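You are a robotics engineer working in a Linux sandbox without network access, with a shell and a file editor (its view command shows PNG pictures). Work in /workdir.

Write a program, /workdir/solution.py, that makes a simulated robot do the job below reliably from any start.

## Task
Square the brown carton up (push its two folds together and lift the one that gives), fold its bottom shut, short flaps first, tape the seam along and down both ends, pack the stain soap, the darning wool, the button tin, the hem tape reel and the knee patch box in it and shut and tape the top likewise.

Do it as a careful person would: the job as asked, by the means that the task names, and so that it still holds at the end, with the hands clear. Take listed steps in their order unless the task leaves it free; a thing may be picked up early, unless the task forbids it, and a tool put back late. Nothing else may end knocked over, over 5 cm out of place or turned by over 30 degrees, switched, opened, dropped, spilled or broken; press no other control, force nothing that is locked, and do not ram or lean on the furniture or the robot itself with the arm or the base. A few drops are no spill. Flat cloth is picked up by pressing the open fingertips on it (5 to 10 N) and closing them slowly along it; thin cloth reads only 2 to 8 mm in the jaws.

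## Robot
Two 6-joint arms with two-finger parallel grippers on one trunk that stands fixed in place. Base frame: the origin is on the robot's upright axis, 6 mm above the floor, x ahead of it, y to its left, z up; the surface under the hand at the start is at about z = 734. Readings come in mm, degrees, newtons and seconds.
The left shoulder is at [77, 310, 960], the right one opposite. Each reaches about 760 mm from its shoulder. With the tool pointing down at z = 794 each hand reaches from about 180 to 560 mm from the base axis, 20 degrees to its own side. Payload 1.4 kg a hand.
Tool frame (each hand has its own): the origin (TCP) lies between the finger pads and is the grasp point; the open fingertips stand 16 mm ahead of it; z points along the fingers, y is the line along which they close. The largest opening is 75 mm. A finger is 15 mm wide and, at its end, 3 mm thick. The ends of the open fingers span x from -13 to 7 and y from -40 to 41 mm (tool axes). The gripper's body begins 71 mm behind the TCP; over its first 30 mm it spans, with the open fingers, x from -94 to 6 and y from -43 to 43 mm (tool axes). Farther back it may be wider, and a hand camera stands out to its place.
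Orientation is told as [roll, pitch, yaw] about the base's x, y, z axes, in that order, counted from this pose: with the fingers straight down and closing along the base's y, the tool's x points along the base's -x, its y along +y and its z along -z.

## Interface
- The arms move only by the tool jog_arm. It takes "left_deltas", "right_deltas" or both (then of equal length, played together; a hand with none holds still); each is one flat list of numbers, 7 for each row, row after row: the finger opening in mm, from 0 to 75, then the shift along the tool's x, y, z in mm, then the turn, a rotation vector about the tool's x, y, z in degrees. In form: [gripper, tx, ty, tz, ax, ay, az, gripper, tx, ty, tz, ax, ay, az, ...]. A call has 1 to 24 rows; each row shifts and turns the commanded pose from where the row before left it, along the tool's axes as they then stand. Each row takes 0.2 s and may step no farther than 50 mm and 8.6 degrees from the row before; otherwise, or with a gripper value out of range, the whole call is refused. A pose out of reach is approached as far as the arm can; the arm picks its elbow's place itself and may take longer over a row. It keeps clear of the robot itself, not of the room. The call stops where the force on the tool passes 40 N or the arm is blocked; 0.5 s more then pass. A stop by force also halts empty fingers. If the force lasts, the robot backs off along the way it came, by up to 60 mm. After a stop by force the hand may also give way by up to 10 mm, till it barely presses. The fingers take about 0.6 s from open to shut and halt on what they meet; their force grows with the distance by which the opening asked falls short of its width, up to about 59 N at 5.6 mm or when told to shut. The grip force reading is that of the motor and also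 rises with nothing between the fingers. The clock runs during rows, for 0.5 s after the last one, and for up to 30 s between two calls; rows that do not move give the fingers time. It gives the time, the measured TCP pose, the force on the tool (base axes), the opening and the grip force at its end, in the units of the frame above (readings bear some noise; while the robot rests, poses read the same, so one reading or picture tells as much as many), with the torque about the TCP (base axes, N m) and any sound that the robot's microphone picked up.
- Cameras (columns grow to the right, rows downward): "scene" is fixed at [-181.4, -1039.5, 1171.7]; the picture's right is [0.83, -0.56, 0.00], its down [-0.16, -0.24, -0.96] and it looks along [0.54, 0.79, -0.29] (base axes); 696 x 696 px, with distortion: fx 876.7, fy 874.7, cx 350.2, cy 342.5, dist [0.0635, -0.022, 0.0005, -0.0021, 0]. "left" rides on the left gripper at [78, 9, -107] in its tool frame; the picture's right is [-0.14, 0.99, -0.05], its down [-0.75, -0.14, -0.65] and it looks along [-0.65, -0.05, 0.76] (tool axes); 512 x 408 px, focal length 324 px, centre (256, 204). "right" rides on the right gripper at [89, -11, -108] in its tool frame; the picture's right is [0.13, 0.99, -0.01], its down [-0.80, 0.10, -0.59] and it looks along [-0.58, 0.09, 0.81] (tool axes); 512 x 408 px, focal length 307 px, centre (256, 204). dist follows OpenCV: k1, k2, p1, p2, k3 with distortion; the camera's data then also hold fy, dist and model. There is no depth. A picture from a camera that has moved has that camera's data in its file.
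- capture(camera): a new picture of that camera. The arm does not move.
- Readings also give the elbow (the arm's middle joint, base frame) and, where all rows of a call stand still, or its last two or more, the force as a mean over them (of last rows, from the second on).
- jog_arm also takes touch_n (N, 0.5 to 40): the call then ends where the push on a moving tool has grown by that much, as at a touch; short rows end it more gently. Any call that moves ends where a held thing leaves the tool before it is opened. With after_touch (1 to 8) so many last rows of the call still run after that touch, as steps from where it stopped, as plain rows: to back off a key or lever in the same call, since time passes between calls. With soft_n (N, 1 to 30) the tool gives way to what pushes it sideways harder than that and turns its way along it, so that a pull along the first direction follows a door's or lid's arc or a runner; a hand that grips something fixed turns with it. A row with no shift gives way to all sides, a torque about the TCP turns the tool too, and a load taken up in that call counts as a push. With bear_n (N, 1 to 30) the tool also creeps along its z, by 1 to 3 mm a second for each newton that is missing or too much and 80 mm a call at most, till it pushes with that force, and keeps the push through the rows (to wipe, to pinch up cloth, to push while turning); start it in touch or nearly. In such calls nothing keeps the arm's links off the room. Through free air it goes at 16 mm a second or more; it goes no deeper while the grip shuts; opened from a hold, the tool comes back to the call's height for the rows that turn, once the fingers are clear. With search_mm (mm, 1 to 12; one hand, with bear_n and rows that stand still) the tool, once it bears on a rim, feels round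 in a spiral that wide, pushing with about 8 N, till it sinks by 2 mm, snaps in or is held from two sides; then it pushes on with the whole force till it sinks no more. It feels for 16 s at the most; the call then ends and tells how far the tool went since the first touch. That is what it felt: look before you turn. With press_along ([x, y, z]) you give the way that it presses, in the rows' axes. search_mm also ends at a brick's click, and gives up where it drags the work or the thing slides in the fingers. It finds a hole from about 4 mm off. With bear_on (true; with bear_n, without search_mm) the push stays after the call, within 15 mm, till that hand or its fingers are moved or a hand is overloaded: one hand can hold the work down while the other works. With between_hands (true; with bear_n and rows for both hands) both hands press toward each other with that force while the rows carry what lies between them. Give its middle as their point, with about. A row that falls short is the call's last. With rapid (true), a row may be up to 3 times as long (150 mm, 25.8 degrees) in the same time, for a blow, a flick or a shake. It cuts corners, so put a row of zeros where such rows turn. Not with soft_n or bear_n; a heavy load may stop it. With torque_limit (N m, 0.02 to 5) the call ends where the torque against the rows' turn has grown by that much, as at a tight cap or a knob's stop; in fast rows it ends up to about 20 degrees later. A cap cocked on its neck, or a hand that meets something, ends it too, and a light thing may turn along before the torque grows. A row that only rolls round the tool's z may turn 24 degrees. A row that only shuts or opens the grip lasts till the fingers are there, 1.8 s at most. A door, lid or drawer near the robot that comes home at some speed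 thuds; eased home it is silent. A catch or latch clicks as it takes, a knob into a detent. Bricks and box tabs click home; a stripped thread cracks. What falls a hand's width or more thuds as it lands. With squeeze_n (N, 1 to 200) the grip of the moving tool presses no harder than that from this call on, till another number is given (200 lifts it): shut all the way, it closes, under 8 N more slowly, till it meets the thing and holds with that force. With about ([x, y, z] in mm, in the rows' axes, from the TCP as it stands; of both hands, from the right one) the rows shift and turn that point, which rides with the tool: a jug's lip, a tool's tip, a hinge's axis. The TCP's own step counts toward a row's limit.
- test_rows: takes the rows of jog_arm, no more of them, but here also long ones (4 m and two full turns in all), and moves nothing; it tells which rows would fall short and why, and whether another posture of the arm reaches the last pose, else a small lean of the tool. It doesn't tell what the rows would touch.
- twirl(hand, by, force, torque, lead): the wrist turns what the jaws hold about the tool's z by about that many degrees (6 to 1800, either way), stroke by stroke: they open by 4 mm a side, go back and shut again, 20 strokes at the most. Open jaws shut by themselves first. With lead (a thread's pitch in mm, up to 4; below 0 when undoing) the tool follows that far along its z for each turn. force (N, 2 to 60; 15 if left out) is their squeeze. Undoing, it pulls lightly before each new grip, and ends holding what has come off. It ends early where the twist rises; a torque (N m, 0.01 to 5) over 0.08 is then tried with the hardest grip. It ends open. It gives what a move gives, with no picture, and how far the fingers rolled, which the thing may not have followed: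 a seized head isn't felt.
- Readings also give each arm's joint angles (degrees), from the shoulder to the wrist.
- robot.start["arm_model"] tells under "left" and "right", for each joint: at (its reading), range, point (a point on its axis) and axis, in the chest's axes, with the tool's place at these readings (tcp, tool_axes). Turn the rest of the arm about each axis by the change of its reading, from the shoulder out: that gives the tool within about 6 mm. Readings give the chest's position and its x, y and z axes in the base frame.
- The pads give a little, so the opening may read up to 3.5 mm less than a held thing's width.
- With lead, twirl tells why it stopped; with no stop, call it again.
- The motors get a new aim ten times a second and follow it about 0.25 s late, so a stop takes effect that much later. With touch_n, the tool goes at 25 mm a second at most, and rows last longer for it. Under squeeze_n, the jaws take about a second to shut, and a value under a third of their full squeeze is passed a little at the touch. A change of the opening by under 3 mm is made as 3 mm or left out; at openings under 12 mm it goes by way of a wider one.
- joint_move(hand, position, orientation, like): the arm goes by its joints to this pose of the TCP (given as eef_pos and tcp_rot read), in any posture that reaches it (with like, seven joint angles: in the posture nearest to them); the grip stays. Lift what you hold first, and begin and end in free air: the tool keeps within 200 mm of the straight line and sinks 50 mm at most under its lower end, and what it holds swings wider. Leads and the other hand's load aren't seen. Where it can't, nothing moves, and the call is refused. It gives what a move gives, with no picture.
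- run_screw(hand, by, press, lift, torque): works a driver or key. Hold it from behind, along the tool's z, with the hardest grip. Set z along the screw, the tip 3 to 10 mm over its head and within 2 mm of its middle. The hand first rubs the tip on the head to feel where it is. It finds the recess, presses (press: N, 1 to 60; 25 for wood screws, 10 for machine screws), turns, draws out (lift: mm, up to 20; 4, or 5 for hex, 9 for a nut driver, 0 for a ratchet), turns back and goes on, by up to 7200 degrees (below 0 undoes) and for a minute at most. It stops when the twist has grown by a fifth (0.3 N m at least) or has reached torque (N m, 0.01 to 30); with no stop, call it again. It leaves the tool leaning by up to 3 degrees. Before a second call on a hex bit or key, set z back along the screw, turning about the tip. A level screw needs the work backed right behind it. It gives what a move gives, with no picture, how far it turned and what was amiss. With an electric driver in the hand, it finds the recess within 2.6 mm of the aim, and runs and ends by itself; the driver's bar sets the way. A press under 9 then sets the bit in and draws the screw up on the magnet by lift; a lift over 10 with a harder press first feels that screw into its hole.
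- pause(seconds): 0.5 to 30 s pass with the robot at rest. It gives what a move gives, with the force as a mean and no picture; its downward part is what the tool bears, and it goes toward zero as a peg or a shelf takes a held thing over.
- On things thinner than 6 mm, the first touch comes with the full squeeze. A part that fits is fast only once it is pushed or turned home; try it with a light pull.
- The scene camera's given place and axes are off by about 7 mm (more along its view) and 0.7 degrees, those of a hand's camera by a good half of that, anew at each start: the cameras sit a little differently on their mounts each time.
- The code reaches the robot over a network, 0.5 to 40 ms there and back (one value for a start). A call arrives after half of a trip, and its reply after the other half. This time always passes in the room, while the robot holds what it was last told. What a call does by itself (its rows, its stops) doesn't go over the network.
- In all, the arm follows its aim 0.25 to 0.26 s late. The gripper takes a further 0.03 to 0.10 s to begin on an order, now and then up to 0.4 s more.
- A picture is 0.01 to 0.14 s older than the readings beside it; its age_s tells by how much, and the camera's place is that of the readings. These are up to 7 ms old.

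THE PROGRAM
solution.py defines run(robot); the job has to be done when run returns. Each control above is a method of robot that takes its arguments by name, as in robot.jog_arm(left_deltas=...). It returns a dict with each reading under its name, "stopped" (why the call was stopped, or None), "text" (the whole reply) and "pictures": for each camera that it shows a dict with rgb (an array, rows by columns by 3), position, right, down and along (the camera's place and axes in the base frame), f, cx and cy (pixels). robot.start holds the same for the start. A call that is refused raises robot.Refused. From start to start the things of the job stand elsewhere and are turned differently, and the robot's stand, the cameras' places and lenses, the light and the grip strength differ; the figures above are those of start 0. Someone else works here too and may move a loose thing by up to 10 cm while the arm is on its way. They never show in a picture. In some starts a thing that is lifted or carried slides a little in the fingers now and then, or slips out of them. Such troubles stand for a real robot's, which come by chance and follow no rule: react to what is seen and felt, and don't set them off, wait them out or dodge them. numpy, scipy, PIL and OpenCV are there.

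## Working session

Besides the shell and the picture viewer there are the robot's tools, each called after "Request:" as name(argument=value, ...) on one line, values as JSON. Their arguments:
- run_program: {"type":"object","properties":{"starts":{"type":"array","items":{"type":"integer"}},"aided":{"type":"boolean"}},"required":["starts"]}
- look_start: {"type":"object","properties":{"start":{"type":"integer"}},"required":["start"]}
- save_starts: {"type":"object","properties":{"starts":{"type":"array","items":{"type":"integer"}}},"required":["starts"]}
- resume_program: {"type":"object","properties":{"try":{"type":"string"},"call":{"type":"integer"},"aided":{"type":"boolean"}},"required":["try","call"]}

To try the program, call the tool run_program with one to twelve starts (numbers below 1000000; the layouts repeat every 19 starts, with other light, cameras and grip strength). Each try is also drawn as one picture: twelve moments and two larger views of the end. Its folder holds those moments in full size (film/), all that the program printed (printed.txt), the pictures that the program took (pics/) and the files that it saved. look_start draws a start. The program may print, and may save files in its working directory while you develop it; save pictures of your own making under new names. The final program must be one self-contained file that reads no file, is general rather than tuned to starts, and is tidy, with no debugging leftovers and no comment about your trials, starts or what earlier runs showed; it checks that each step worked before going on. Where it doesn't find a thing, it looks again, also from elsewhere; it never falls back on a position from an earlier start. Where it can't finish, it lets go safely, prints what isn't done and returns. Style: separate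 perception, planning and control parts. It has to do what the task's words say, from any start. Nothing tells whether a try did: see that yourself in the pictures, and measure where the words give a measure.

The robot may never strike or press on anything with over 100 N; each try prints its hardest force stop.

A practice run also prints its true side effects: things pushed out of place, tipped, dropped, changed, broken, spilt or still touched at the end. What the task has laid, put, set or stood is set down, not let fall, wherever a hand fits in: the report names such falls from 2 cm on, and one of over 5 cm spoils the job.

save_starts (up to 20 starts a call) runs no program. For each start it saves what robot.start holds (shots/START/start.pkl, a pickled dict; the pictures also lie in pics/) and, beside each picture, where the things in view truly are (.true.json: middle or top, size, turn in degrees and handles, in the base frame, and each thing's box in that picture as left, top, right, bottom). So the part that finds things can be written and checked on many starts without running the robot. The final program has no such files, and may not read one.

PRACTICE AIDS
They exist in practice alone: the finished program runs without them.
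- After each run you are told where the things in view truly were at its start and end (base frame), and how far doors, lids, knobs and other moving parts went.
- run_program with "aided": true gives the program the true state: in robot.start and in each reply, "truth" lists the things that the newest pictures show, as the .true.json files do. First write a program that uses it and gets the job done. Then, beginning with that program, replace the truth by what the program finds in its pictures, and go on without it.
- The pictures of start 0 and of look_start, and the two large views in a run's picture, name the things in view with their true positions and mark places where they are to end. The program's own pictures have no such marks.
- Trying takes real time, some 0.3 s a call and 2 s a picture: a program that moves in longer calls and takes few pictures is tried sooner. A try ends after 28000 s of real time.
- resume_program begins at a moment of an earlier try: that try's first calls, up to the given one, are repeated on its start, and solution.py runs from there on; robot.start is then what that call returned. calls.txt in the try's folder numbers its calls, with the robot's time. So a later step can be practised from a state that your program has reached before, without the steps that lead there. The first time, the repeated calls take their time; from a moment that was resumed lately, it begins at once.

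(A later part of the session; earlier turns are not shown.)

```bash
cd /workdir && cat src/55_plans.py
```

```text
# ============================================================== planning: looking

PARKED = {'left': vec(5, -20, 10, 70, 0, 0), 'right': vec(-25, -20, 10, 70, 0, 0)}
TABLE_AT_MOST = 770
PAST_FINGERS = 10       # how far from the middle of a picture its open part lies
WHOLE_FINGERS, BUT_TIPS, BUT_PADS = 20, 0, -30


def room(scene, hand, opening, keep=WHOLE_FINGERS, without=None):
    """Space of a hand at work, without the carton; keep tells how much of the fingers must stay clear."""
    balls = hand_balls(hand, opening)
    return Space(hand, balls[balls[:, 2] < keep], scene.floor, scene.blocks(without))


def settle(score, spread, start, what, at_least=-6, **search):
    x, best = best_of(score, spread, np.array(start, float), **search)
    if best < at_least:
        raise Trouble(f'no posture was found to {what}')
    return x


def pointing(azimuth, pitch, roll=0):
    return turn('z', azimuth) @ turn('y', 90 + pitch) @ turn('z', roll)


def unseen_space(hand):
    """What is safe before anything has been seen: well above the table and near the robot."""
    return Space(hand, hand_balls(hand, 75), TABLE_AT_MOST + 80, [Block(shift(900, 0, 900), vec(260, 900, 500))])


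def survey_postures(space, mount, start, count, seed):
    """Postures as unlike as can be from which the camera sees the table, in a short order."""
    hand = space.hand
    q = np.random.default_rng(seed).uniform((-55, -35, -50, -30, -60, -100), (55, 50, 45, 82, 60, 100), (12000, 6))
    camera = forward(hand, q) @ mount
    sight = axis(camera @ turn('x', PAST_FINGERS), 'z')
    distance = (place(camera)[:, 2] - TABLE_AT_MOST) / np.maximum(-sight[:, 2], .01)
    seen = place(camera) + distance[:, None] * sight
    fit = ((distance < 480) & (sight[:, 2] < -.5) & (np.abs(seen[:, 0] - 530) < 140) & (place(camera)[:, 0] > 150)
           & (np.abs(seen[:, 1] - (0 if hand == 'left' else -230)) < (220 if hand == 'left' else 340)))
    q = q[fit]
    q = q[space.clearance(q) > 40]
    chosen = [q[0]]
    while len(chosen) < count:
        chosen.append(q[norm((q[:, None] - chosen) / q.std(0)).min(1).argmax()])
    ordered = [start]
    while chosen:
        ordered.append(chosen.pop(np.abs(chosen - ordered[-1]).sum(1).argmin()))
    return forward(hand, np.array(ordered[1:]))


def plan_look(space, mount, target, azimuth, elevation, distance, present):
    """Tool pose whose camera sees the target past the fingers from about that direction; the present one if it will do."""
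    def tool(x):
        sight = shift(target) @ pointing(180 + x[..., 0], x[..., 1], x[..., 2]) @ shift(0, 0, -x[..., 3])
        return sight @ turn('x', -PAST_FINGERS) @ inv(mount)

    def score(x):
        off = (x[:, [0, 1, 3]] - (azimuth, elevation, distance)) / (12 / cos(elevation), 8, distance / 12)
        return space.ease(tool(x), 20) - (off**2).sum(1) - np.abs(inverse(space.hand, tool(x))[:, 5]) / 30

    starts = [(azimuth, elevation, roll, distance) for roll in range(0, 360, 45)]
    best = tool(settle(score, (20, 10, 25, 30), starts, 'look', -25, rounds=6))
    facing = unit(apply(inv(present @ mount @ turn('x', PAST_FINGERS)), target))[2] > cos(8)
    return present if facing and norm(place(present @ mount) - place(best @ mount)) < distance / 5 else best


def way_out(space, pose, direction, steps):
    """Poses, one after another, that draw the fingertips away in a direction, turning the hand as needed."""
    way = [pose]
    for step in steps:
        def moved(x, tip=apply(way[-1], TIP), step=step):
            return shift(tip + step * direction + x[..., :3]) @ spin(x[..., 3:]) @ shift(-tip) @ way[-1]

        def score(x):
            cost = .15 * norm(x[:, :3]) + .2 * norm(x[:, 3:]) + np.abs(x[:, :3] @ direction)
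            return space.ease(moved(x), 10) - cost

        way.append(moved(best_of(score, vec(1, 1, 1, .5, .5, .5) * step / 5, rounds=6, count=80)[0]))
    return np.array(way)


# ============================================================== planning: the carton

FORK, WIDE_FORK = 45, 70
LEDGE_CORNER = vec(5, -3, 16)
OUTER_TIP, INNER_TIP = TIP - Y * WIDE_FORK / 2, TIP + Y * (FORK / 2 + 1.5)
DOWN = frame(0 * Z, -Z, -Y)


def plan_ledge(scene):
    """The left fingertips beside the strip of the lower long flap that the upper layer leaves bare."""
    space = room(scene, 'left', 0, BUT_PADS).besides(scene.carton.blocks())

    def tool(x, y, z):
        return scene.carton.left_fold @ shift(124, y, z) @ pointing(*x.T) @ shift(-LEDGE_CORNER)

    def score(x):
        ease = space.least(tool(x, -140, 0), tool(x, -128, 4), enough=5)
        return ease - np.abs(x - (14, 42, 90)) @ (.08, .15, .3) - over(8, x[:, 0])

    x = settle(score, (10, 6, 5), (14, 42, 90), 'hold the flat carton down')
    return lambda y, z: tool(x, y, z)


def plan_lift(scene):
    """The right hand's outer finger as a ramp under the right fold, near the held flap."""
    space = room(scene, 'right', WIDE_FORK, BUT_PADS)

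    def tool(x, corner, out=0, up=0):
        at = shift(LENGTH + (WIDTH - 3) * cos(corner) + out, -100, 1.5 + (WIDTH - 3) * sin(corner) + up)
        return scene.carton.left_fold @ at @ turn('y', x[..., 0]) @ DOWN @ turn('y', x[..., 1]) @ shift(-OUTER_TIP)

    def score(x):
        return space.least(tool(x[:, None], vec(0, 20, 50), 16, 6), enough=8) - np.abs(x - (35, 0)) @ (.3, .2)

    x = settle(score, (10, 10), (35, 0), 'lift the fold')
    return lambda *where: tool(x, *where)


def plan_squaring(scene):
    """Both hands on the folds, as functions of the corner's angle; the carton slides into the open meanwhile."""
    carton, start = scene.carton, scene.carton.left_fold
    nearby = corners_of([block for name in (TRAY, *GOODS) for block in scene.things[name].blocks()])
    for slide in range(50, 131, 20):
        goal = shift(490, min(start[1, 3] - slide, -40), start[2, 3]) @ turn('z', -86)
        if block_distance(nearby, carton.lying(goal, 135).blocks()).min() > 40:
            break

    def fold(corner):
        return between(start, goal, np.interp(corner, (max(35, carton.corner + 6), max(90, carton.corner + 25)), (0, 1)))

    def left(x, corner, out=0, up=0):
        lean = np.maximum(x[..., 0], np.interp(corner, (45, 100), (12, 50)))
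        at = fold(corner) @ shift(-3 - out, 0, 1 + up)
        return at @ turn('y', -lean) @ DOWN @ turn('y', x[..., 1]) @ shift(-TIP)

    def right(x, corner, out=0, up=0):
        behind = (FORK + 1.5) / cos(20) - np.interp(corner, (0, 100, 135), (0, 3, 12))
        at = fold(corner) @ shift(LENGTH + WIDTH * cos(corner) + out - behind, 0, 2 * BOARD + WIDTH * sin(corner) + up)
        return at @ turn('y', 20) @ DOWN @ turn('y', x[..., 1]) @ shift(-INNER_TIP)

    def choose(hand, tool, opening, last):
        space = room(scene, hand, opening, BUT_PADS)
        corners = np.linspace(carton.corner, last, 6)
        x = settle(lambda x: space.least(tool(x[:, None], corners), tool(x, corners[0], 15))
                   - np.abs(x - (12, 0)) @ (.2, .1), (10, 20), (12, 0), 'push the folds together', rounds=5)
        return lambda *where: tool(x, *where)

    return choose('left', left, 0, 108), choose('right', right, FORK, 138), fold, carton.lying(goal, 82)


def plan_standing(scene):
    """Way in, and way of the right hand that stands the carton up by its upper long flap, over the far edge."""
    carton = scene.carton
    stood = scene.standing(carton, *scene.sideways)
    edge = shift(apply(inv(carton.pose) @ carton.flap(3, lower=True), (0, 0, FLAP)))
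    raised = np.arange(0, 91, 6.)
    course = between(level(carton.pose @ edge), level(stood.pose @ edge), np.interp(raised, (0, 60), (0, 1)))
    lift = shift(0, 0, np.interp(raised, (0, 10, 55, 63), (0, 14, 14, -2)))
    rolling = carton.moved(lift @ course @ turn('x', 90 - raised) @ inv(edge))
    space = room(scene, 'right', 20)

    def pinch(x, roll):
        return shift(x[..., 2], 0, 42) @ turn('y', 180 + x[..., 3]) @ turn('z', roll) @ shift(-TIP)

    def way(x, roll):
        bend = x[..., 0] + (x[..., 1] - x[..., 0]) * np.interp(raised, (0, 60, 90), (0, .42, 1))
        return rolling.flap(1, bend) @ pinch(x, roll)

    def score(x):
        cost = np.abs(x[:, :4] - (-15, 0, -10, 0)) @ (.15, .6, .2, .1)
        return space.least(way(x[:, None], 180 * (x[:, 4:] > 0))[:, ::3], enough=8) - cost + 8

    x = settle(score, (8, 5, 5, 10, 1), (-28, 8, -10, 0, 0), 'stand the carton up')
    poses = way(x, 180 * (x[4] > 0))
    astride = shift(apply(carton.flap(1), (x[2], 0, 58)) - place(poses[0])) @ poses[0]
    lying = room(scene, 'right', 60).besides(carton.blocks())
    return way_out(lying, astride, axis(carton.pose, 'z'), (25, 25))[::-1], poses, stood


PINCHED_TO, PRESSED_TO, TUCKED_TO = 57, 125, 149


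def fold_gap(angle):
    return np.interp(angle, (PINCHED_TO, PINCHED_TO + 1, PINCHED_TO + 20), (3, 15, 40))


def plan_fold(scene, k):
    """The right hand on a short flap, by the flap's angle: it pinches first, then presses with one finger."""
    carton = scene.carton
    pinched, pressed = np.linspace(carton.upper[k], PINCHED_TO, 3), np.linspace(PINCHED_TO + 8, PRESSED_TO, 5)
    shut, apart = (room(scene, 'right', opening, BUT_TIPS).besides(carton.blocks([k])) for opening in (4, 40))
    flap = replace(room(scene, 'right', 40, BUT_PADS), blocks=[carton.flap_block(k, pressed)])
    usual = np.r_[0, 0, -PINCHED_TO * axis(carton.flap(k), 'x'), 0]

    def tool(x, angle, out=0, turned_as=None):
        turned_as = angle if turned_as is None else turned_as + 0 * angle
        side = np.where(x[..., 5] > 0, 1, -1)
        axes = carton.flap(k, np.minimum(turned_as, PINCHED_TO)) @ turn('y', 180 + x[..., 1])
        axes = axes @ turn('z', 90 - 90 * side)
        axes = spin(x[..., 2:5] * np.interp(turned_as, (PINCHED_TO, 110), (0, 1))[..., None]) @ axes
        at = place(carton.flap(k, angle) @ shift(x[..., 0], 1.5, 58 + out))
        return shift(at - place(axes)) @ axes @ shift(-TIP) @ shift(0, -side * fold_gap(turned_as) / 2, 0)

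    def score(x):
        late = tool(x[:, None], pressed)
        ease = np.min([shut.least(tool(x[:, None], pinched)), apart.least(late, tool(x, pinched[0], 30)),
                       2 * flap.least(late)], 0)
        return ease - np.abs(x[:, :2]) @ (.02, .03) - over(np.abs(x[:, 0]), 45) - .02 * norm((x - usual)[:, 2:5])

    x = settle(score, (25, 25, 15, 15, 25, 1), usual, 'fold a short flap', rounds=9)
    return lambda *where, **more: tool(x, *where, **more)


def tuck_gap(angle):
    return np.interp(angle, (100, 135, TUCKED_TO), (75, 60, 34))


def plan_tuck(scene, k):
    """The right hand astride a short flap and its wall, one fingertip on the flap, by the flap's angle."""
    carton = scene.carton
    space = room(scene, 'right', 68, BUT_TIPS)
    space = space.besides([part(j) for j in LONG for part in (carton.flap_block, carton.wall_block)])

    def tool(x, angle, off=0):
        axes = carton.flap(k, 90 + TUCKED_TO / 2 + x[..., 2])
        at = place(carton.flap(k, angle) @ shift(x[..., 0], BOARD / 2, 57)) + vec(0, 0, off)
        return (shift(at - place(axes)) @ axes @ shift(0, -tuck_gap(angle) / 2, 0)
                @ turn('y', x[..., 1]) @ turn('z', 180 * (x[..., 3] > 0)) @ shift(-TIP))

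    def score(x):
        ease = space.least(tool(x[:, None], vec(80, 110, 135), vec(20, 0, 0)))
        return ease - np.abs(x[:, :2]).sum(1) * .02 - .03 * x[:, 2]**2

    x = settle(score, (20, 20, 5, 1), (0, 0, 0, 0), 'crease a short flap', rounds=6)
    return lambda *where: tool(x, *where)


def plan_slide(scene, x, y, yaw):
    """Way in, and way of the right hand that slides the standing carton by a long flap to a place and heading."""
    carton, start = scene.carton, place(scene.carton.pose)
    least = wrap(yaw - heading(carton.pose), 180)
    s = np.linspace(0, 1, 9)

    def option(k, by):
        space = room(scene, 'right', 40, BUT_TIPS).besides(carton.blocks([k]))
        course = shift(start + s[:, None] * (vec(x, y, start[2]) - start)) @ turn('z', by * s) @ shift(-start)

        def pinch(p, out=0):
            at = carton.flap(k, carton.upper[k] + p[..., 2]) @ shift(p[..., 0], 0, 50 + out)
            return at @ turn('y', 180 + p[..., 1]) @ turn('z', 180 * (p[..., 3] > 0)) @ shift(-TIP)

        def score(p):
            on_the_way = joint_room(inverse('right', course[::2] @ pinch(p[:, None], 35 * s[::2]**4))).min(1) - 3
            cost = np.abs(p[:, :2]).sum(1) * .03 + .02 * p[:, 2]**2 + over(np.abs(p[:, 0]), 70) + abs(by) / 40
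            return np.minimum(space.least(pinch(p), pinch(p, 35)), on_the_way) - cost

        p, best = best_of(score, (30, 25, 4, 1), rounds=5)
        return best, np.array([pinch(p, 35), pinch(p)]), course @ pinch(p), carton.moved(course[-1] @ carton.pose)

    turns = (least, least - 180 * np.sign(least)) if abs(least) > 60 else (least,)
    best, *plan = max((option(k, by) for k in LONG for by in turns), key=lambda found: found[0])
    if best < -10:
        raise Trouble('no posture was found to slide the carton')
    return plan


def side_flaps(carton):
    """The long flap on each hand's side."""
    return dict(zip(HANDS, sorted(LONG, key=lambda k: -carton.wall(k)[1, 3])))


def plan_long_flap(scene, hand):
    """Shut fingertips on the outside of this hand's long flap, by the flap's angle."""
    carton = scene.carton
    k, angles = side_flaps(carton)[hand], np.linspace(0, 90, 4)
    outward = axis(carton.wall(k), 'y')
    far_half = Block(frame(place(carton.pose) - 300 * outward, outward, Z), vec(900, 900, 300))
    space = room(scene, hand, 0, BUT_TIPS).besides([far_half, *carton.blocks([k])])
    flap = replace(space, blocks=[carton.flap_block(k, angles)])

    def tool(x, angle, off=0):
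        at = shift(place(carton.flap(k, angle) @ shift(0, BOARD / 2 + 1 + off, 60)))
        return at @ spin(x[..., :3]) @ frame(0 * Z, -outward - Z, -Z) @ turn('z', x[..., 3]) @ shift(-TIP)

    def score(x):
        poses = tool(x[:, None], angles)
        return np.minimum(space.least(poses, tool(x, 0, 25), enough=15), 1.5 * flap.least(poses)) - .03 * norm(x[:, :3])

    x = settle(score, (20, 20, 20, 60), (0, 0, 0, 0), 'fold a long flap')
    return lambda *where: tool(x, *where)


def plan_turning_over(scene):
    """Course of an axle through the long walls and the centre of weight, and the hands at its ends."""
    carton, (x, y, yaw) = scene.carton, scene.upturned
    leftward = axis(carton.wall(side_flaps(carton)['left']), 'y')
    start = frame(apply(carton.pose, (0, 0, -14)), Z, np.cross(leftward, Z))
    end = shift(x, y, scene.floor + 14 + (HEIGHT + BOARD) / 2) @ turn('z', yaw)
    by = 45 + wrap(135 - atan2(*axis(inv(start) @ carton.pose, 'z')[::2]))
    share = np.clip(np.arange(-3, 11) / 6, 0, 1)
    course = between(start, end, share)
    course[:, 2, 3] = np.interp(range(14), (0, 3, 9, 13), (start[2, 3], scene.floor + 195, scene.floor + 170, end[2, 3]))

    def grip(hand, side):
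        space = room(scene, hand, 0, BUT_PADS)

        def tool(p, k, off=0):
            at = course[k] @ shift(0, side * (WIDTH / 2 + BOARD + 2 + off), 0)
            return at @ pointing(p[..., 0] - 90 * side, p[..., 1], p[..., 2] - side * by * share[k]) @ shift(-TIP)

        def score(p):
            ease = space.least(tool(p[:, None], [0, 3, 5, 6, 7, 9, 13]), tool(p[:, None], [0, 13], 25))
            return ease - .15 * norm(p[:, :2]) - over(norm(p[:, :2]), 35)

        p = settle(score, (15, 10, 30), [(0, 10, roll) for roll in range(0, 360, 60)], 'turn the carton over', rounds=6)
        return lambda *where: tool(p, *where)

    upturned = carton.moved(end @ turn('y', by) @ inv(start) @ carton.pose)
    return course, {'left': grip('left', 1), 'right': grip('right', -1)}, upturned


# ============================================================== planning: taping

Pick = namedtuple('Pick', 'hand way grip opening')
GUN_GRIP, GUN_OPENING = shift(-50, HANDLE[1], -5) @ turn('y', 150), 55
OFF_END = LENGTH / 2 + BOARD + ROLLER_RADIUS

# The roller's course in the lid's frame: along, up, the gun's lean, the force on the carton and
# the direction in which tape is drawn, if it is. It goes round the corners in the air.
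Roll = namedtuple('Roll', 'along up lean press draw', defaults=(None,))
READY = Roll(-142, -5, 24, 0)
UP_FAR_END = [Roll(-138, -38, 20, 0), Roll(-OFF_END, -38, 19, 1), Roll(-OFF_END, -38, 19, 5.5),
              Roll(-OFF_END, -29, 19, 5.5, 90), Roll(-OFF_END, -20, 20, 5.5, 90), Roll(-OFF_END, -10, 21, 5, 90)]
ONTO_LID = [Roll(-OFF_END, 5, 23, 0, 90), Roll(-120, 22, 26, 0, 80), Roll(-108, 24, 28, 0, 45),
            Roll(-103, 12, 30, 2, 0), Roll(-100, 12, 30, 8, 0), Roll(-85, 12, 32, 9, 0), Roll(-70, 12, 34, 9, 0),
            Roll(-70, 12, 34, 9)]
ALONG_SEAM = [Roll(along, 12, 40 + along / 12, 9, 0) for along in (-55, -30, 0, 30, 60, 85, 100)]
DOWN_NEAR_END = [Roll(106, 12, 50, 6, 0), Roll(120, 12, 50, 0, 0), Roll(134, 4, 50, 0, -30), Roll(135, -8, 50, 0, -60),
                 Roll(OFF_END, -12, 50, 2, -90), Roll(OFF_END, -15, 50, 5.5, -90), Roll(OFF_END, -30, 49, 5.5, -90),
                 Roll(OFF_END, -42, 47, 5.5, -90)]
CUTTING = [Roll(OFF_END, up, lean, 5, -90) for up, lean in ((-46, 41), (-49, 34), (-52, 26), (-54, 18))]
AWAY = [Roll(145, 10, 42, 0), Roll(100, 60, 42, 0)]


def plan_gun_way(scene, tool):
    """The right hand's way up from the lying gun."""
    return way_out(room(scene, 'right', GUN_OPENING, BUT_PADS, GUN), tool, Z, (35, 45))


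def plan_gun_pick(scene, gun):
    return Pick('right', plan_gun_way(scene, gun.pose @ GUN_GRIP), GUN_GRIP, GUN_OPENING)


def gun_at(lid, roll):
    return lid @ shift(roll.along, 0, roll.up) @ turn('y', roll.lean) @ frame(0 * Z, Y, -Z) @ shift(-ROLLER)


def taping_ease(scene, lids):
    """For each lid, the least ease of the right arm and the gun on their way over it."""
    balls = np.r_[hand_balls('right', 20), Thing(GUN, inv(GUN_GRIP)).balls()]
    extremes = READY, UP_FAR_END[0], ONTO_LID[1], ALONG_SEAM[-1], DOWN_NEAR_END[3], *DOWN_NEAR_END[-2:], CUTTING[-1]
    return Space('right', balls, scene.floor, [scene.backdrop]).least(*(gun_at(lids, r) @ GUN_GRIP for r in extremes))


def plan_taping_place(scene):
    """Place and heading of the carton at which the gun gets all along the seam."""
    tray = scene.things[TRAY].blocks()

    def score(x):
        cartons = [scene.carton.moved(shift(x[:, 0], x[:, 1], scene.carton.pose[2, 3]) @ turn('z', x[:, 2] + astray))
                   for astray in (-2, 2)]
        foot = corners_of(cartons[0].blocks()[:4]) * (1 - Z) + scene.floor * Z
        ease = np.min([taping_ease(scene, carton.lid) for carton in cartons], 0)
        return ease - over(30, block_distance(foot, tray).min(1)) - over(np.abs(x[:, 1] + 165), 30) * .1

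    return settle(score, (20, 20, 5), (475, scene.upturned[1], 175), 'tape the carton', -15)


def plan_straddle(scene, gun):
    """The left hand with a fingertip on each long flap, and its opening, by the flaps' angle."""
    carton = scene.carton
    angles = np.linspace(min(carton.upper[1], carton.upper[3]), 90, 3)
    space = room(scene, 'left', 40, BUT_PADS)
    space = space.besides(carton.blocks(range(4)) + [carton.flap_block(k, angles) for k in LONG] + gun.blocks())

    def tool(x, angle, up=0):
        height = 67 * cos(angle) + BOARD / 2 * (sin(angle) - 1) + up
        return carton.lid @ shift(0, 0, height) @ pointing(180 + x[..., 0], x[..., 1]) @ shift(-TIP)

    x = settle(lambda x: space.least(tool(x[:, None], angles), enough=15) - .15 * np.abs(x[:, 0]),
               (10, 10), (-30, 35), 'hold the long flaps down', rounds=6)

    def opening(angle):
        return np.minimum((WIDTH + BOARD * (1 + cos(angle)) - 134 * sin(angle)) / cos(x[0]), 75)

    return lambda *where: tool(x, *where), opening


def beside_seam(lid):
    """The left fingertips on the lid, clear of the passing gun."""
    return lid @ shift(-40, -58, 0) @ pointing(125, 40) @ shift(-TIP)


# ============================================================== planning: the goods

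# Places along the carton, across it and above its floor. What stands tall is in the middle,
# where the short flaps pass it as they are creased.
SLOTS = {'stain soap': (-44, 31, 0), 'darning wool': (0, -32, 0), 'button tin': (30, 31, 0),
         'hem tape reel': (-4, -33, 40), 'knee patch box': (0, 34, 28)}


def grip_on(thing, tilt):
    """The tool in a thing's frame, tilted about the line along which it closes."""
    return shift(0, 0, abs(thing.half[2] - 14)) @ turn('y', 180 + tilt) @ shift(2, 0, -9)


def grip_opening(thing, spare):
    return min(thing.width + spare, 75)


def resting(thing, lean, tip):
    """A thing's pose, counted from its place at rest, when it stands tilted on an edge."""
    return shift(0, 0, thing.half[1] * np.abs(sin(lean)) + thing.half[0] * np.abs(sin(tip))) @ spin(vec(lean, tip, 0))


def plan_pick(scene, hand, thing, tilt=None):
    """How a hand takes a thing, with that tilt if one is given; None if it cannot."""
    space = room(scene, hand, grip_opening(thing, 18), without=thing.name).besides(scene.carton.blocks())
    space.floor -= 10
    space.blocks = [block for block in space.blocks if block.paint != 'wood']

    def grip(x):
        spun = x[..., 2] if thing.round else 180 * np.round(x[..., 2] / 180)
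        return turn('z', spun), grip_on(thing, x[..., 0] if tilt is None else tilt + 0 * x[..., 0])

    def tool(x):
        spun, held = grip(x)
        return thing.pose @ spun @ turn('x', x[..., 1]) @ held

    def score(x):
        cost = np.abs(x[:, :2]) @ (.03, .25) + over(np.abs(x[:, :2]), (35, 15)).sum(1)
        return space.least(tool(x), shift(0, 0, 30) @ tool(x), enough=8) - cost

    x, best = best_of(score, (15, 6, 120))
    if best < -3:
        return None
    return Pick(hand, way_out(space, tool(x), Z, (35, 40)), grip(x)[1], grip_opening(thing, 18))


def stowing_tilt(thing):
    """The tilt of the grip at which the hand fits in the carton over a thing's place."""
    return 3 - abs(SLOTS[thing.name][0]) / 2


def plan_stowing(scene, held):
    """The right hand's way from the held thing's place in the carton up into the open."""
    carton, (along, across, up) = scene.carton, SLOTS[held.name]
    slot = carton.pose @ shift(along, across, up + 6 - HEIGHT / 2 + held.half[2]) @ turn('z', 180 * (along < 0))
    shaft = [Block(block.pose @ shift(0, 60, 0), block.half + (0, 60, 0))
             for k in range(4) for block in (carton.wall_block(k), carton.flap_block(k))]
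    space = replace(room(scene, 'right', held.width, BUT_TIPS), blocks=shaft)

    def tool(x):
        return slot @ resting(held, x[..., 0], x[..., 1]) @ inv(held.pose)

    def score(x):
        return space.least(tool(x), enough=10) - .1 * np.abs(x).sum(1) - over(np.abs(x), 10).sum(1)

    x = settle(score, (6, 3), (0, 0), f'put the {held.name} in the carton', rounds=5)
    return way_out(space, tool(x), Z, (25, 25, 30, 40, 40, 40))


def plan_handing_on(scene, thing, pick, tilt):
    """A free place, on the tray or the table, where the left hand can leave a thing for the right one."""
    tray = scene.things[TRAY]
    others = [block for block in scene.blocks(thing.name) if block.paint != 'wood'] + scene.carton.blocks()
    left, right = (Space(hand, hand_balls(hand, grip_opening(thing, 18)), scene.floor - 10, others) for hand in HANDS)

    def spot(x):
        flat = shift(x[..., 0], x[..., 1], 0) @ turn('z', x[..., 2])
        outside = (np.abs(apply(inv(tray.pose) @ flat, CORNERS * thing.half)[..., :2]) - tray.half[:2]).max(-1)
        on_tray = outside.max(-1) < 0
        margin = np.where(on_tray, 8 - outside.max(-1), outside.min(-1))
        return shift(0, 0, scene.floor + on_tray * 2 * tray.half[2] + thing.half[2]) @ flat, margin

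    def giving(x):
        return spot(x)[0] @ resting(thing, x[..., 3], x[..., 4]) @ pick.grip

    def score(x):
        there, margin = spot(x)
        taking = [right.least(there @ turn('z', spun) @ grip_on(thing, tilt), enough=10) for spun in (0, 180)]
        free = block_distance(apply(there, CORNERS * thing.half), others).min(1) - 8
        ease = np.min([left.least(giving(x)), np.max(taking, 0), margin, free], 0)
        return ease - over(350, x[:, 0]) - np.abs(x[:, 3:]).sum(1) * .3

    x = settle(score, (60, 90, 120, 4, 4), (390, -20, 0, 0, 0), f'hand the {thing.name} on', -2, count=300)
    return way_out(left, giving(x), Z, (35, 40))
```

```bash
cd /workdir && cat src/80_carton.py src/82_things.py src/90_job.py
```

```text
# ============================================================== control: working the carton

def fading(push, *shares):
    return push * vec(*shares)[:, None]


def lift_the_fold(bench):
    """Pin the lower layer, push the right fold toward the left one and lift it, so that the carton stays ajar."""
    scene, left, right = bench.scene, bench.left, bench.right
    ledge, ramp, fold = plan_ledge(scene), plan_lift(scene), scene.carton.left_fold
    across, table = axis(fold, 'x'), fold[2, 3]
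    bench.approach(scene.carton.lying(fold, 15), right=(ramp(0, 16, 30), WIDE_FORK), left=(ledge(-140, 25), 0))
    left.point, right.point = LEDGE_CORNER, OUTER_TIP
    bench.play({'left': Move(ledge(-140, 0), push=-2 * Z), 'right': Move(ramp(0, 16, -2), push=-2 * Z)}, pace=6, rest=1)
    left_low, right_low = left.tip[2] - table, right.tip[2] - table - 1.5
    height = left_low + 6
    bench.move('left', ledge(-138, height), push=0 * Z, rows=3)
    for y in range(-134, -113, 4):
        height += .8 * np.clip(table + left_low + 8 - left.tip[2], -3, 3)
        bench.move('left', ledge(y, height), rows=2)
    bench.move('left', ledge(y, left_low + 3), push=-4 * Z, rows=4)
    bench.move('left', push=-13 * Z, rows=5)
    pinned = left.tip[2]
    bench.move('right', ramp(0, -3, right_low), push=-across - Z, pace=6)
    bench.play({'left': Move(push=3 * across - 13 * Z), 'right': Move(ramp(0, -6, right_low), push=-5.5 * across - Z)},
               rows=4)
    lift = 0
    for corner in (3, 8, 14, 21, 29, 38, 47):
        inward = np.interp(corner, (30, 58), (5.5, 4.5)) * across
        lift = np.clip(lift + .3 * right.miss[2] + (corner < 15), -2, 4)
        bench.play({'left': Move(push=.6 * inward - 13 * Z),
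                    'right': Move(ramp(corner, -6, right_low), push=lift * Z - inward)}, pace=6, rows=3)
        if norm(right.miss) > 28 or left.tip[2] > pinned + 6:
            break
    bench.wait(3)
    bench.move('right', ramp(corner * vec(.83, .66, .5, .35), -6), push=fading(right.push, .6, .3, 0, 0), pace=6)
    bench.move('left', push=-2 * Z, rows=3)
    bench.move('right', ramp(.35 * corner, 16, 6))
    bench.move('left', ledge(vec(-138, -150), vec(left_low + 6, 30)), push=0 * Z)


def push_the_folds_together(bench):
    """Open the carton well past square, so that it springs back to square."""
    scene, left, right = bench.scene, bench.left, bench.right
    on_left, on_right, fold, squared = plan_squaring(scene)
    ajar = scene.carton.corner
    bench.approach(squared, right=(on_right(ajar, 15, 30), FORK), left=(on_left(ajar, 15, 30), 0))
    right.point = INNER_TIP

    def push(corner, left_push, right_push, out=0):
        bench.play({'left': Move(on_left(corner, out), push=left_push),
                    'right': Move(on_right(corner, out), push=right_push)}, pace=6, rows=3)

    across = axis(fold(ajar), 'x')
    push(ajar, -2 * Z, -.5 * Z, 15)
    push(ajar, 2 * across - 2 * Z, -2 * across - .7 * Z)
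    left_bias = right_bias = 0 * Z
    for corner in (ajar + 6, ajar + 13, *np.arange(108, ajar + 19, -11.5)[::-1]):
        slope = WIDTH * sin(corner) / (LENGTH - 15 + WIDTH * cos(corner))
        turning = min((corner - ajar) / 4, np.interp(corner, (25, 100), (2.6, 4.2)))
        squeeze, across = turning / (sin(corner) - slope * cos(corner)), axis(fold(corner), 'x')
        push(corner, (squeeze * (1 - .3 * slope) - right_bias @ across) * across - 2 * Z + left_bias,
             right_bias - squeeze * (across + slope * Z))
        if max(norm(left.miss), norm(right.miss)) > 40:
            raise Trouble('the folds did not give')
        left_bias = left_bias + .5 * left.spring(left.miss) * (1 - Z)
        right_bias = right_bias + .5 * right.spring(right.miss)

    def onward(corner):
        return Z * cos(corner) - across * sin(corner)

    def bearing_down(corner, turning):
        return (Z + .2 * across) * np.clip(turning / ((Z + .2 * across) @ onward(corner)), -12, 0)

    turning = right.push @ onward(corner)
    push(corner, 0 * Z, bearing_down(corner, turning))
    scene.carton = scene.carton.lying(fold(corner), corner)
    bench.move('left', way_out(bench.space('left'), left.aim, -axis(left.aim, 'z'), (30, 30)))
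    bench.park('left')
    for corner in (116, 124, 132, 138):
        bench.move('right', on_right(corner), push=bearing_down(corner, max(turning, 2)), pace=6, rows=3)
        turning += .1 * right.miss @ onward(corner)
    bench.move('right', on_right(np.linspace(125, 75, 6)), push=fading(right.push, .85, .7, .5, .2, 0, 0), pace=6)
    bench.move('right', on_right(75, 10, 30))


def open_the_carton(bench):
    act = lift_the_fold if bench.scene.carton.corner < 12 else push_the_folds_together
    act(bench)


def stand_the_carton_up(bench):
    way_in, poses, stood = plan_standing(bench.scene)
    bench.approach(stood, right=(way_in[0], 60))
    bench.move('right', np.r_[way_in[1:], poses[:1]], rest=1)
    bench.pinch('right')
    bench.move('right', poses[1:], rows=3)
    bench.unpinch('right', 40)
    bench.scene.carton = stood
    bench.move('right', way_out(bench.space('right'), poses[-1], Z, (25, 30)), pace=8)


def slide_the_carton(bench, x, y, yaw):
    way_in, poses, slid = plan_slide(bench.scene, x, y, yaw)
    bench.approach(slid, right=(way_in[0], 40))
    bench.move('right', way_in[1], pace=8)
    bench.pinch('right')
    bench.move('right', poses[1:], pace=12, rest=2)
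    bench.unpinch('right', 40)
    bench.move('right', poses[-1] @ inv(way_in[1]) @ way_in[0])


def fold_a_short_flap(bench, k):
    """Bend it in a pinch, then press it on, always downward, so that the carton does not slide."""
    carton, right = bench.scene.carton, bench.right
    tool, first = plan_fold(bench.scene, k), min(carton.upper[k], PINCHED_TO)

    def down(angle):
        outward = np.interp(angle, (20, 48, 57, 90, 130), (0, .33, .22, 0, -.25))
        return -Z - outward[..., None] * axis(carton.wall(k), 'y')

    bench.approach(replace(carton.folded([k], 82), corner=90), right=(tool(first, 30), 40))
    bench.move('right', tool(first), pace=8)
    bench.pinch('right')
    angles = np.linspace(first, PINCHED_TO, 6)[1:]
    bench.move('right', tool(angles), push=fading(down(angles), 3, 4, 5, 6, 7), pace=6, rest=1)
    angles = np.linspace(PINCHED_TO + 1, PRESSED_TO, 13)
    bench.move('right', tool(angles[0]), fold_gap(angles[0]), rest=2)
    right.pinching = False
    for angle in angles[1:]:
        bench.move('right', tool(angle), fold_gap(angle), np.clip(.7 - right.force[2], 5, 11) * down(angle),
                   pace=12, rows=2)
        if norm(right.miss) > 24:
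            break
    bench.wait(8)
    back = tool(angle - vec(15, 30, 45), turned_as=angle)
    bench.move('right', np.r_[back, shift(20 * Z) @ back[-1:]], push=fading(right.push, .55, .2, 0, 0), pace=6)


def crease_a_short_flap(bench, k):
    """Squeeze it toward its wall, so that it stays down and lets the long flaps pass."""
    carton, tool = bench.scene.carton, plan_tuck(bench.scene, k)
    angles = np.linspace(carton.upper[k], 135, 4)
    bench.approach(carton.folded([k], 90), right=(tool(angles[0], 25), 75))
    bench.move('right', tool(angles), tuck_gap(angles), fading(-Z, 0, 2, 3, 3.5), pace=6, rest=1)
    if norm(bench.right.miss) < 20:
        bench.move('right', opening=tuck_gap(TUCKED_TO), push=-2.5 * Z, rows=4, squeeze_n=14)
        bench.wait(5)
        bench.move('right', opening=tuck_gap(135), rows=2)
    angles = vec(115, 95, 85)
    bench.move('right', tool(angles, vec(0, 0, 30)), tuck_gap(angles), fading(-Z, 1, 0, 0), pace=8)


def fold_the_long_flaps(bench):
    """Push both in at once, so that the pushes balance."""
    carton = bench.scene.carton
    flaps = side_flaps(carton)
    tools = {hand: plan_long_flap(bench.scene, hand) for hand in reversed(HANDS)}
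    first = {hand: carton.upper[k] for hand, k in flaps.items()}

    def bending(hand, angle):
        return -np.interp(angle - first[hand], (0, 10, 30), (0, 3.5, 6)) * axis(carton.flap(flaps[hand], angle), 'y')

    bench.approach(carton.folded(LONG, 48), **{hand: (tool(first[hand], 25), 0) for hand, tool in tools.items()})
    bench.play({hand: Move(tool(first[hand])) for hand, tool in tools.items()}, pace=6)
    reached = dict(first)
    for share in (.05, .09, .14, .19, .26, .34, .43, .52, .63, .74, .86, 1):
        moves = {}
        for hand, arm in bench.arms.items():
            angle = first[hand] + share * (88 - first[hand])
            push = arm.push + .7 * arm.spring(arm.miss) + bending(hand, angle) - bending(hand, reached[hand])
            moves[hand], reached[hand] = Move(tools[hand](angle), push=at_most(push, 13)), angle
        bench.play(moves, pace=4, rows=2)
        if max(norm(arm.miss) for arm in bench.arms.values()) > 35:
            raise Trouble('the long flaps jam')
    bench.play({hand: Move(tool(vec(70, 55, 45, 40), vec(0, 0, 0, 20)), push=fading(bench.arms[hand].push, .5, 0, 0, 0))
                for hand, tool in tools.items()}, pace=6)


def turn_the_carton_over(bench):
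    """Lift it between the fingertips of both hands and roll them till its closed end is down."""
    course, tools, upturned = plan_turning_over(bench.scene)
    bias = {hand: 0 * Z for hand in HANDS}

    def hold(k, squeeze, lift=0, off=0, **timing):
        across = axis(course[k], 'y')
        bench.play({hand: Move(tools[hand](k, off), push=lift * Z - side * squeeze * across + bias[hand])
                    for hand, side in zip(HANDS, (1, -1))}, **timing)
        for hand, arm in bench.arms.items():
            back = arm.spring(arm.miss - across * (arm.miss @ across))
            bias[hand] = at_most(.7 * bias[hand] + .3 * (back - across * (back @ across)), squeeze / 4 + .01)

    bench.approach(upturned, **{hand: (tools[hand](0, 25), 0) for hand in reversed(HANDS)})
    hold(0, 1, pace=6)
    hold(0, 7.5, rows=5)
    for k in range(1, len(course) - 1):
        hold(k, 7.5, .5, pace=7)
    hold(-1, 7, -1, pace=6)
    hold(-1, 3, -2, rows=5)
    hold(-1, 0, rows=4)
    hold(-1, 0, off=25, pace=6)
# ============================================================== control: taking and laying down

def locate(bench, name):
    """Find a thing anew; the cameras go to other places till one of them shows it."""
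    thing, views = bench.scene.things[name], []
    nearer = 'left' if thing.pose[1, 3] > -100 else 'right'
    bearing = atan2(*(SHOULDER[nearer] - place(thing.pose))[1::-1])
    for hand, turned, elevation, distance in ((nearer, 0, 65, 300), (nearer, 40, 55, 380), (nearer, -40, 55, 380)):
        views.append(bench.look(hand, place(thing.pose), bearing + turned, elevation, distance))
        found = find_thing(views, bench.scene, thing)
        if found:
            bench.scene.things[name] = found
            return found
    raise Trouble(f'the {name} was not found')


def take(bench, thing, pick):
    arm = bench.arms[pick.hand]
    bench.go(arm.hand, pick.way[-1], pick.opening)
    if not still_there([bench.view(arm.hand)], bench.scene, thing):
        raise Moved(f'the {thing.name} has moved')
    bench.move(arm.hand, pick.way[-2::-1], pace=8, rest=1)
    bench.move(arm.hand, push=at_most(arm.spring(arm.miss), 3), rows=2)
    if norm(arm.miss) > 10:
        raise Trouble(f'the fingers did not get round the {thing.name}')
    bench.move(arm.hand, opening=0, push=0 * Z, rows=4, rest=4, squeeze_n=thing.squeeze)
    if abs(arm.gap - thing.width) > 7:
        bench.move(arm.hand, opening=pick.opening, rows=3)
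        raise Trouble(f'the fingers missed the {thing.name}')
    arm.held = thing.moved(shift(place(inv(arm.pose) @ arm.aim) * (1 - Y)) @ inv(pick.grip))
    for share in (.5, 1):
        arm.weight = share * thing.weight
        bench.move(arm.hand, between(*pick.way[:2], share / 4), rows=2)
    bench.move(arm.hand, pick.way[1:])


def lay_down(bench, arm, way, opening):
    """Follow the way backward till the held thing bears on what lies under it, let go and come out again."""
    bench.go(arm.hand, way[-1])
    bench.move(arm.hand, way[-2:0:-1], pace=8)
    steady = at_most(arm.spring(arm.miss * (1 - Z)), 2) * (1 - Z)
    bench.move(arm.hand, way[0], push=steady, pace=5)
    arm.weight = 0
    bench.move(arm.hand, push=steady - 3.5 * Z, rows=3, rest=1)
    if norm(arm.miss) > 15:
        arm.weight = arm.held.weight
        bench.move(arm.hand, way[1:], push=0 * Z)
        raise Trouble(f'the {arm.held.name} met something on its way down')
    bench.scene.things[arm.held.name] = arm.held.moved(level(arm.pose @ arm.held.pose))
    bench.move(arm.hand, shift(-arm.miss * Z) @ way[0], push=steady, rows=2)
    arm.held = None
    bench.move(arm.hand, opening=opening, rows=1, rest=4)
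    bench.move(arm.hand, way[1:], push=0 * Z, pace=8)


# ============================================================== control: taping

def roll_along(bench, lid, course, bias):
    """Lead the gun's roller along a course; the bias makes up for what drags it off its way."""
    right, axes = bench.right, lid[:3, :3]
    for roll in course:
        outward = Z if roll.up > 5 else X * np.sign(roll.along)
        drawing = 0 if roll.draw is None else 2.3 * vec(cos(roll.draw), 0, sin(roll.draw))
        bench.move('right', gun_at(lid, roll) @ inv(right.held.pose), push=axes @ (drawing - roll.press * outward) + bias,
                   pace=5, rows=2)
        miss = axes.T @ right.miss
        if roll.press:
            miss -= outward * (miss @ outward)
        bias = at_most(.85 * bias + .6 * right.spring(axes @ miss), 3)
    return bias


def hold_the_long_flaps(bench, gun):
    carton = bench.scene.carton
    tool, opening = plan_straddle(bench.scene, gun)
    angles = np.linspace(min(carton.upper[1], carton.upper[3]), 90, 6)
    shut = carton.folded(range(4), 90)
    bench.approach(shut, left=(tool(angles[0], 25), min(opening(angles[0]) + 15, 75)))
    bench.move('left', tool(angles[0]), pace=6)
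    bench.move('left', tool(angles[1:]), opening(angles[1:]), fading(-Z, 3, 6, 9, 12, 14), pace=4, rows=3)
    bench.move('left', push=-19 * Z, rows=3)
    if bench.left.miss[2] < -10:
        raise Trouble('the long flaps do not lie flat')
    bench.scene.carton, bench.scene.doubts = shut, []


def draw_the_tape(bench):
    """Up the far end, along the seam and down the near end, while the left hand holds the flaps."""
    scene, left, right = bench.scene, bench.left, bench.right
    lid = scene.carton.lid
    hold_the_long_flaps(bench, right.held.moved(gun_at(lid, ONTO_LID[-1])))
    bench.go('right', gun_at(lid, READY) @ inv(right.held.pose))
    right.point = apply(right.held.pose, ROLLER)
    bias = roll_along(bench, lid, UP_FAR_END + ONTO_LID, 0 * Z)
    bench.move('left', shift(20 * Z) @ left.aim, push=0 * Z, rows=4)
    bench.move('left', shift(25 * Z) @ beside_seam(lid), 0)
    bench.move('left', beside_seam(lid), pace=5)
    bench.move('left', push=-19 * Z, rows=4)
    bias = roll_along(bench, lid, ALONG_SEAM + DOWN_NEAR_END, bias)
    for roll in CUTTING:
        bias = roll_along(bench, lid, [roll], bias)
        if 'snap' in bench.heard:
            break
    roll_along(bench, lid, [roll._replace(along=142, press=0, draw=None), *AWAY], 0 * Z)
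    bench.move('left', shift(40 * Z) @ left.aim, push=0 * Z)


def tape_the_seam(bench):
    """Take the gun, tape, and lay the gun back at its place."""
    scene, right = bench.scene, bench.right
    if not right.held:
        gun = locate(bench, GUN)
        take(bench, gun, plan_gun_pick(scene, gun))
    try:
        draw_the_tape(bench)
    except Trouble:
        bench.back_off()
        raise
    finally:
        if right.held:
            right.point = TIP
            lay_down(bench, right, plan_gun_way(scene, scene.things[GUN].pose @ inv(right.held.pose)), GUN_OPENING)


# ============================================================== control: packing

def pack(bench, name):
    """Put one of the goods in the carton; the left hand passes it on if the right one cannot reach it."""
    scene, left, right = bench.scene, bench.left, bench.right
    if not right.held:
        thing = locate(bench, name)
        if scene.holds(thing):
            return
        tilt = stowing_tilt(thing)
        pick = plan_pick(scene, 'right', thing, tilt)
        if pick is None:
            pick = plan_pick(scene, 'left', thing)
            if pick is None:
                raise Trouble(f'the {name} is out of reach')
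            way = plan_handing_on(scene, thing, pick, tilt)
            take(bench, thing, pick)
            lay_down(bench, left, way, pick.opening)
            return
        take(bench, thing, pick)
    seen = find_held([bench.view('right')], right.held.moved(right.pose @ right.held.pose))
    if seen:
        right.held = seen.moved(inv(right.pose) @ seen.pose)
    way = plan_stowing(scene, right.held)
    bench.go('right', way[-1])
    if not still_there([bench.view('right')], scene, scene.carton, right.held.moved(right.pose @ right.held.pose).blocks()):
        bench.watch()
        raise Moved('the carton has moved')
    lay_down(bench, right, way, grip_opening(right.held, 8))
    if not still_there([bench.view('right')], scene, scene.things[name]):
        locate(bench, name)
# ============================================================== the job

def square_up(bench):
    bench.until(lambda carton: carton.corner > 77, open_the_carton, tries=7)
    bench.until(lambda carton: carton.pose[2, 2] > .9, stand_the_carton_up)


def bring_to(bench, x, y, yaw):
    def there(carton):
        return norm(place(carton.pose)[:2] - (x, y)) < 22 and abs(wrap(heading(carton.pose) - yaw, 180)) < 8
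    bench.until(there, slide_the_carton, x, y, yaw)


def fold_shut(bench):
    scene = bench.scene
    for _ in range(3):
        for k in SHORT:
            bring_to(bench, *scene.sideways)
            bench.until(lambda carton, k=k: carton.upper[k] > 60, fold_a_short_flap, k)
        for k in reversed(SHORT):
            bring_to(bench, *scene.sideways)
            bench.attempt(crease_a_short_flap, k)
            bench.until(lambda carton, k=k: carton.upper[k] > 80, crease_a_short_flap, k)
        bench.until(lambda carton: taping_ease(scene, carton.lid[None])[0] > -1, slide_the_carton,
                    *plan_taping_place(scene), tries=4)
        bench.attempt(fold_the_long_flaps)
        if min(scene.carton.upper) > 35:
            return
    raise Trouble('the long flaps do not fold')


def tape(bench):
    for _ in range(3):
        bench.heard = ''
        bench.attempt(tape_the_seam)
        if bench.scene.carton.shut and 'snap' in bench.heard:
            return
    raise Trouble('the tape does not hold')


def turn_over(bench):
    scene = bench.scene
    bench.until(lambda carton: carton.pose[2, 2] < -.9, turn_the_carton_over)
    scene.carton = scene.carton.other_end()


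def pack_all(bench):
    scene = bench.scene
    bring_to(bench, *scene.sideways)
    for name in GOODS:
        for _ in range(6):
            try:
                pack(bench, name)
            except Trouble as trouble:
                print(f'Setback: {trouble}.')
                bench.back_off()
            if scene.holds(scene.things[name]):
                break
        else:
            raise Trouble(f'the {name} is not in the carton')
    bench.watch()


STEPS = (('find the things', Bench.survey), ('square the carton up', square_up),
         ('fold the bottom shut', fold_shut), ('tape the bottom', tape), ('turn the carton over', turn_over),
         ('pack the goods', pack_all), ('fold the top shut', fold_shut), ('tape the top', tape))


def run(robot):
    bench = Bench(robot)
    for k, (_, step) in enumerate(STEPS):
        try:
            step(bench)
        except Trouble as trouble:
            print(f"Not done: {', '.join(what for what, _ in STEPS[k:])} ({trouble}).")
            bench.back_off()
            break
    else:
        print('The carton is packed and sealed.')
    for hand in HANDS:
        with suppress(Trouble):
            bench.park(hand)
```

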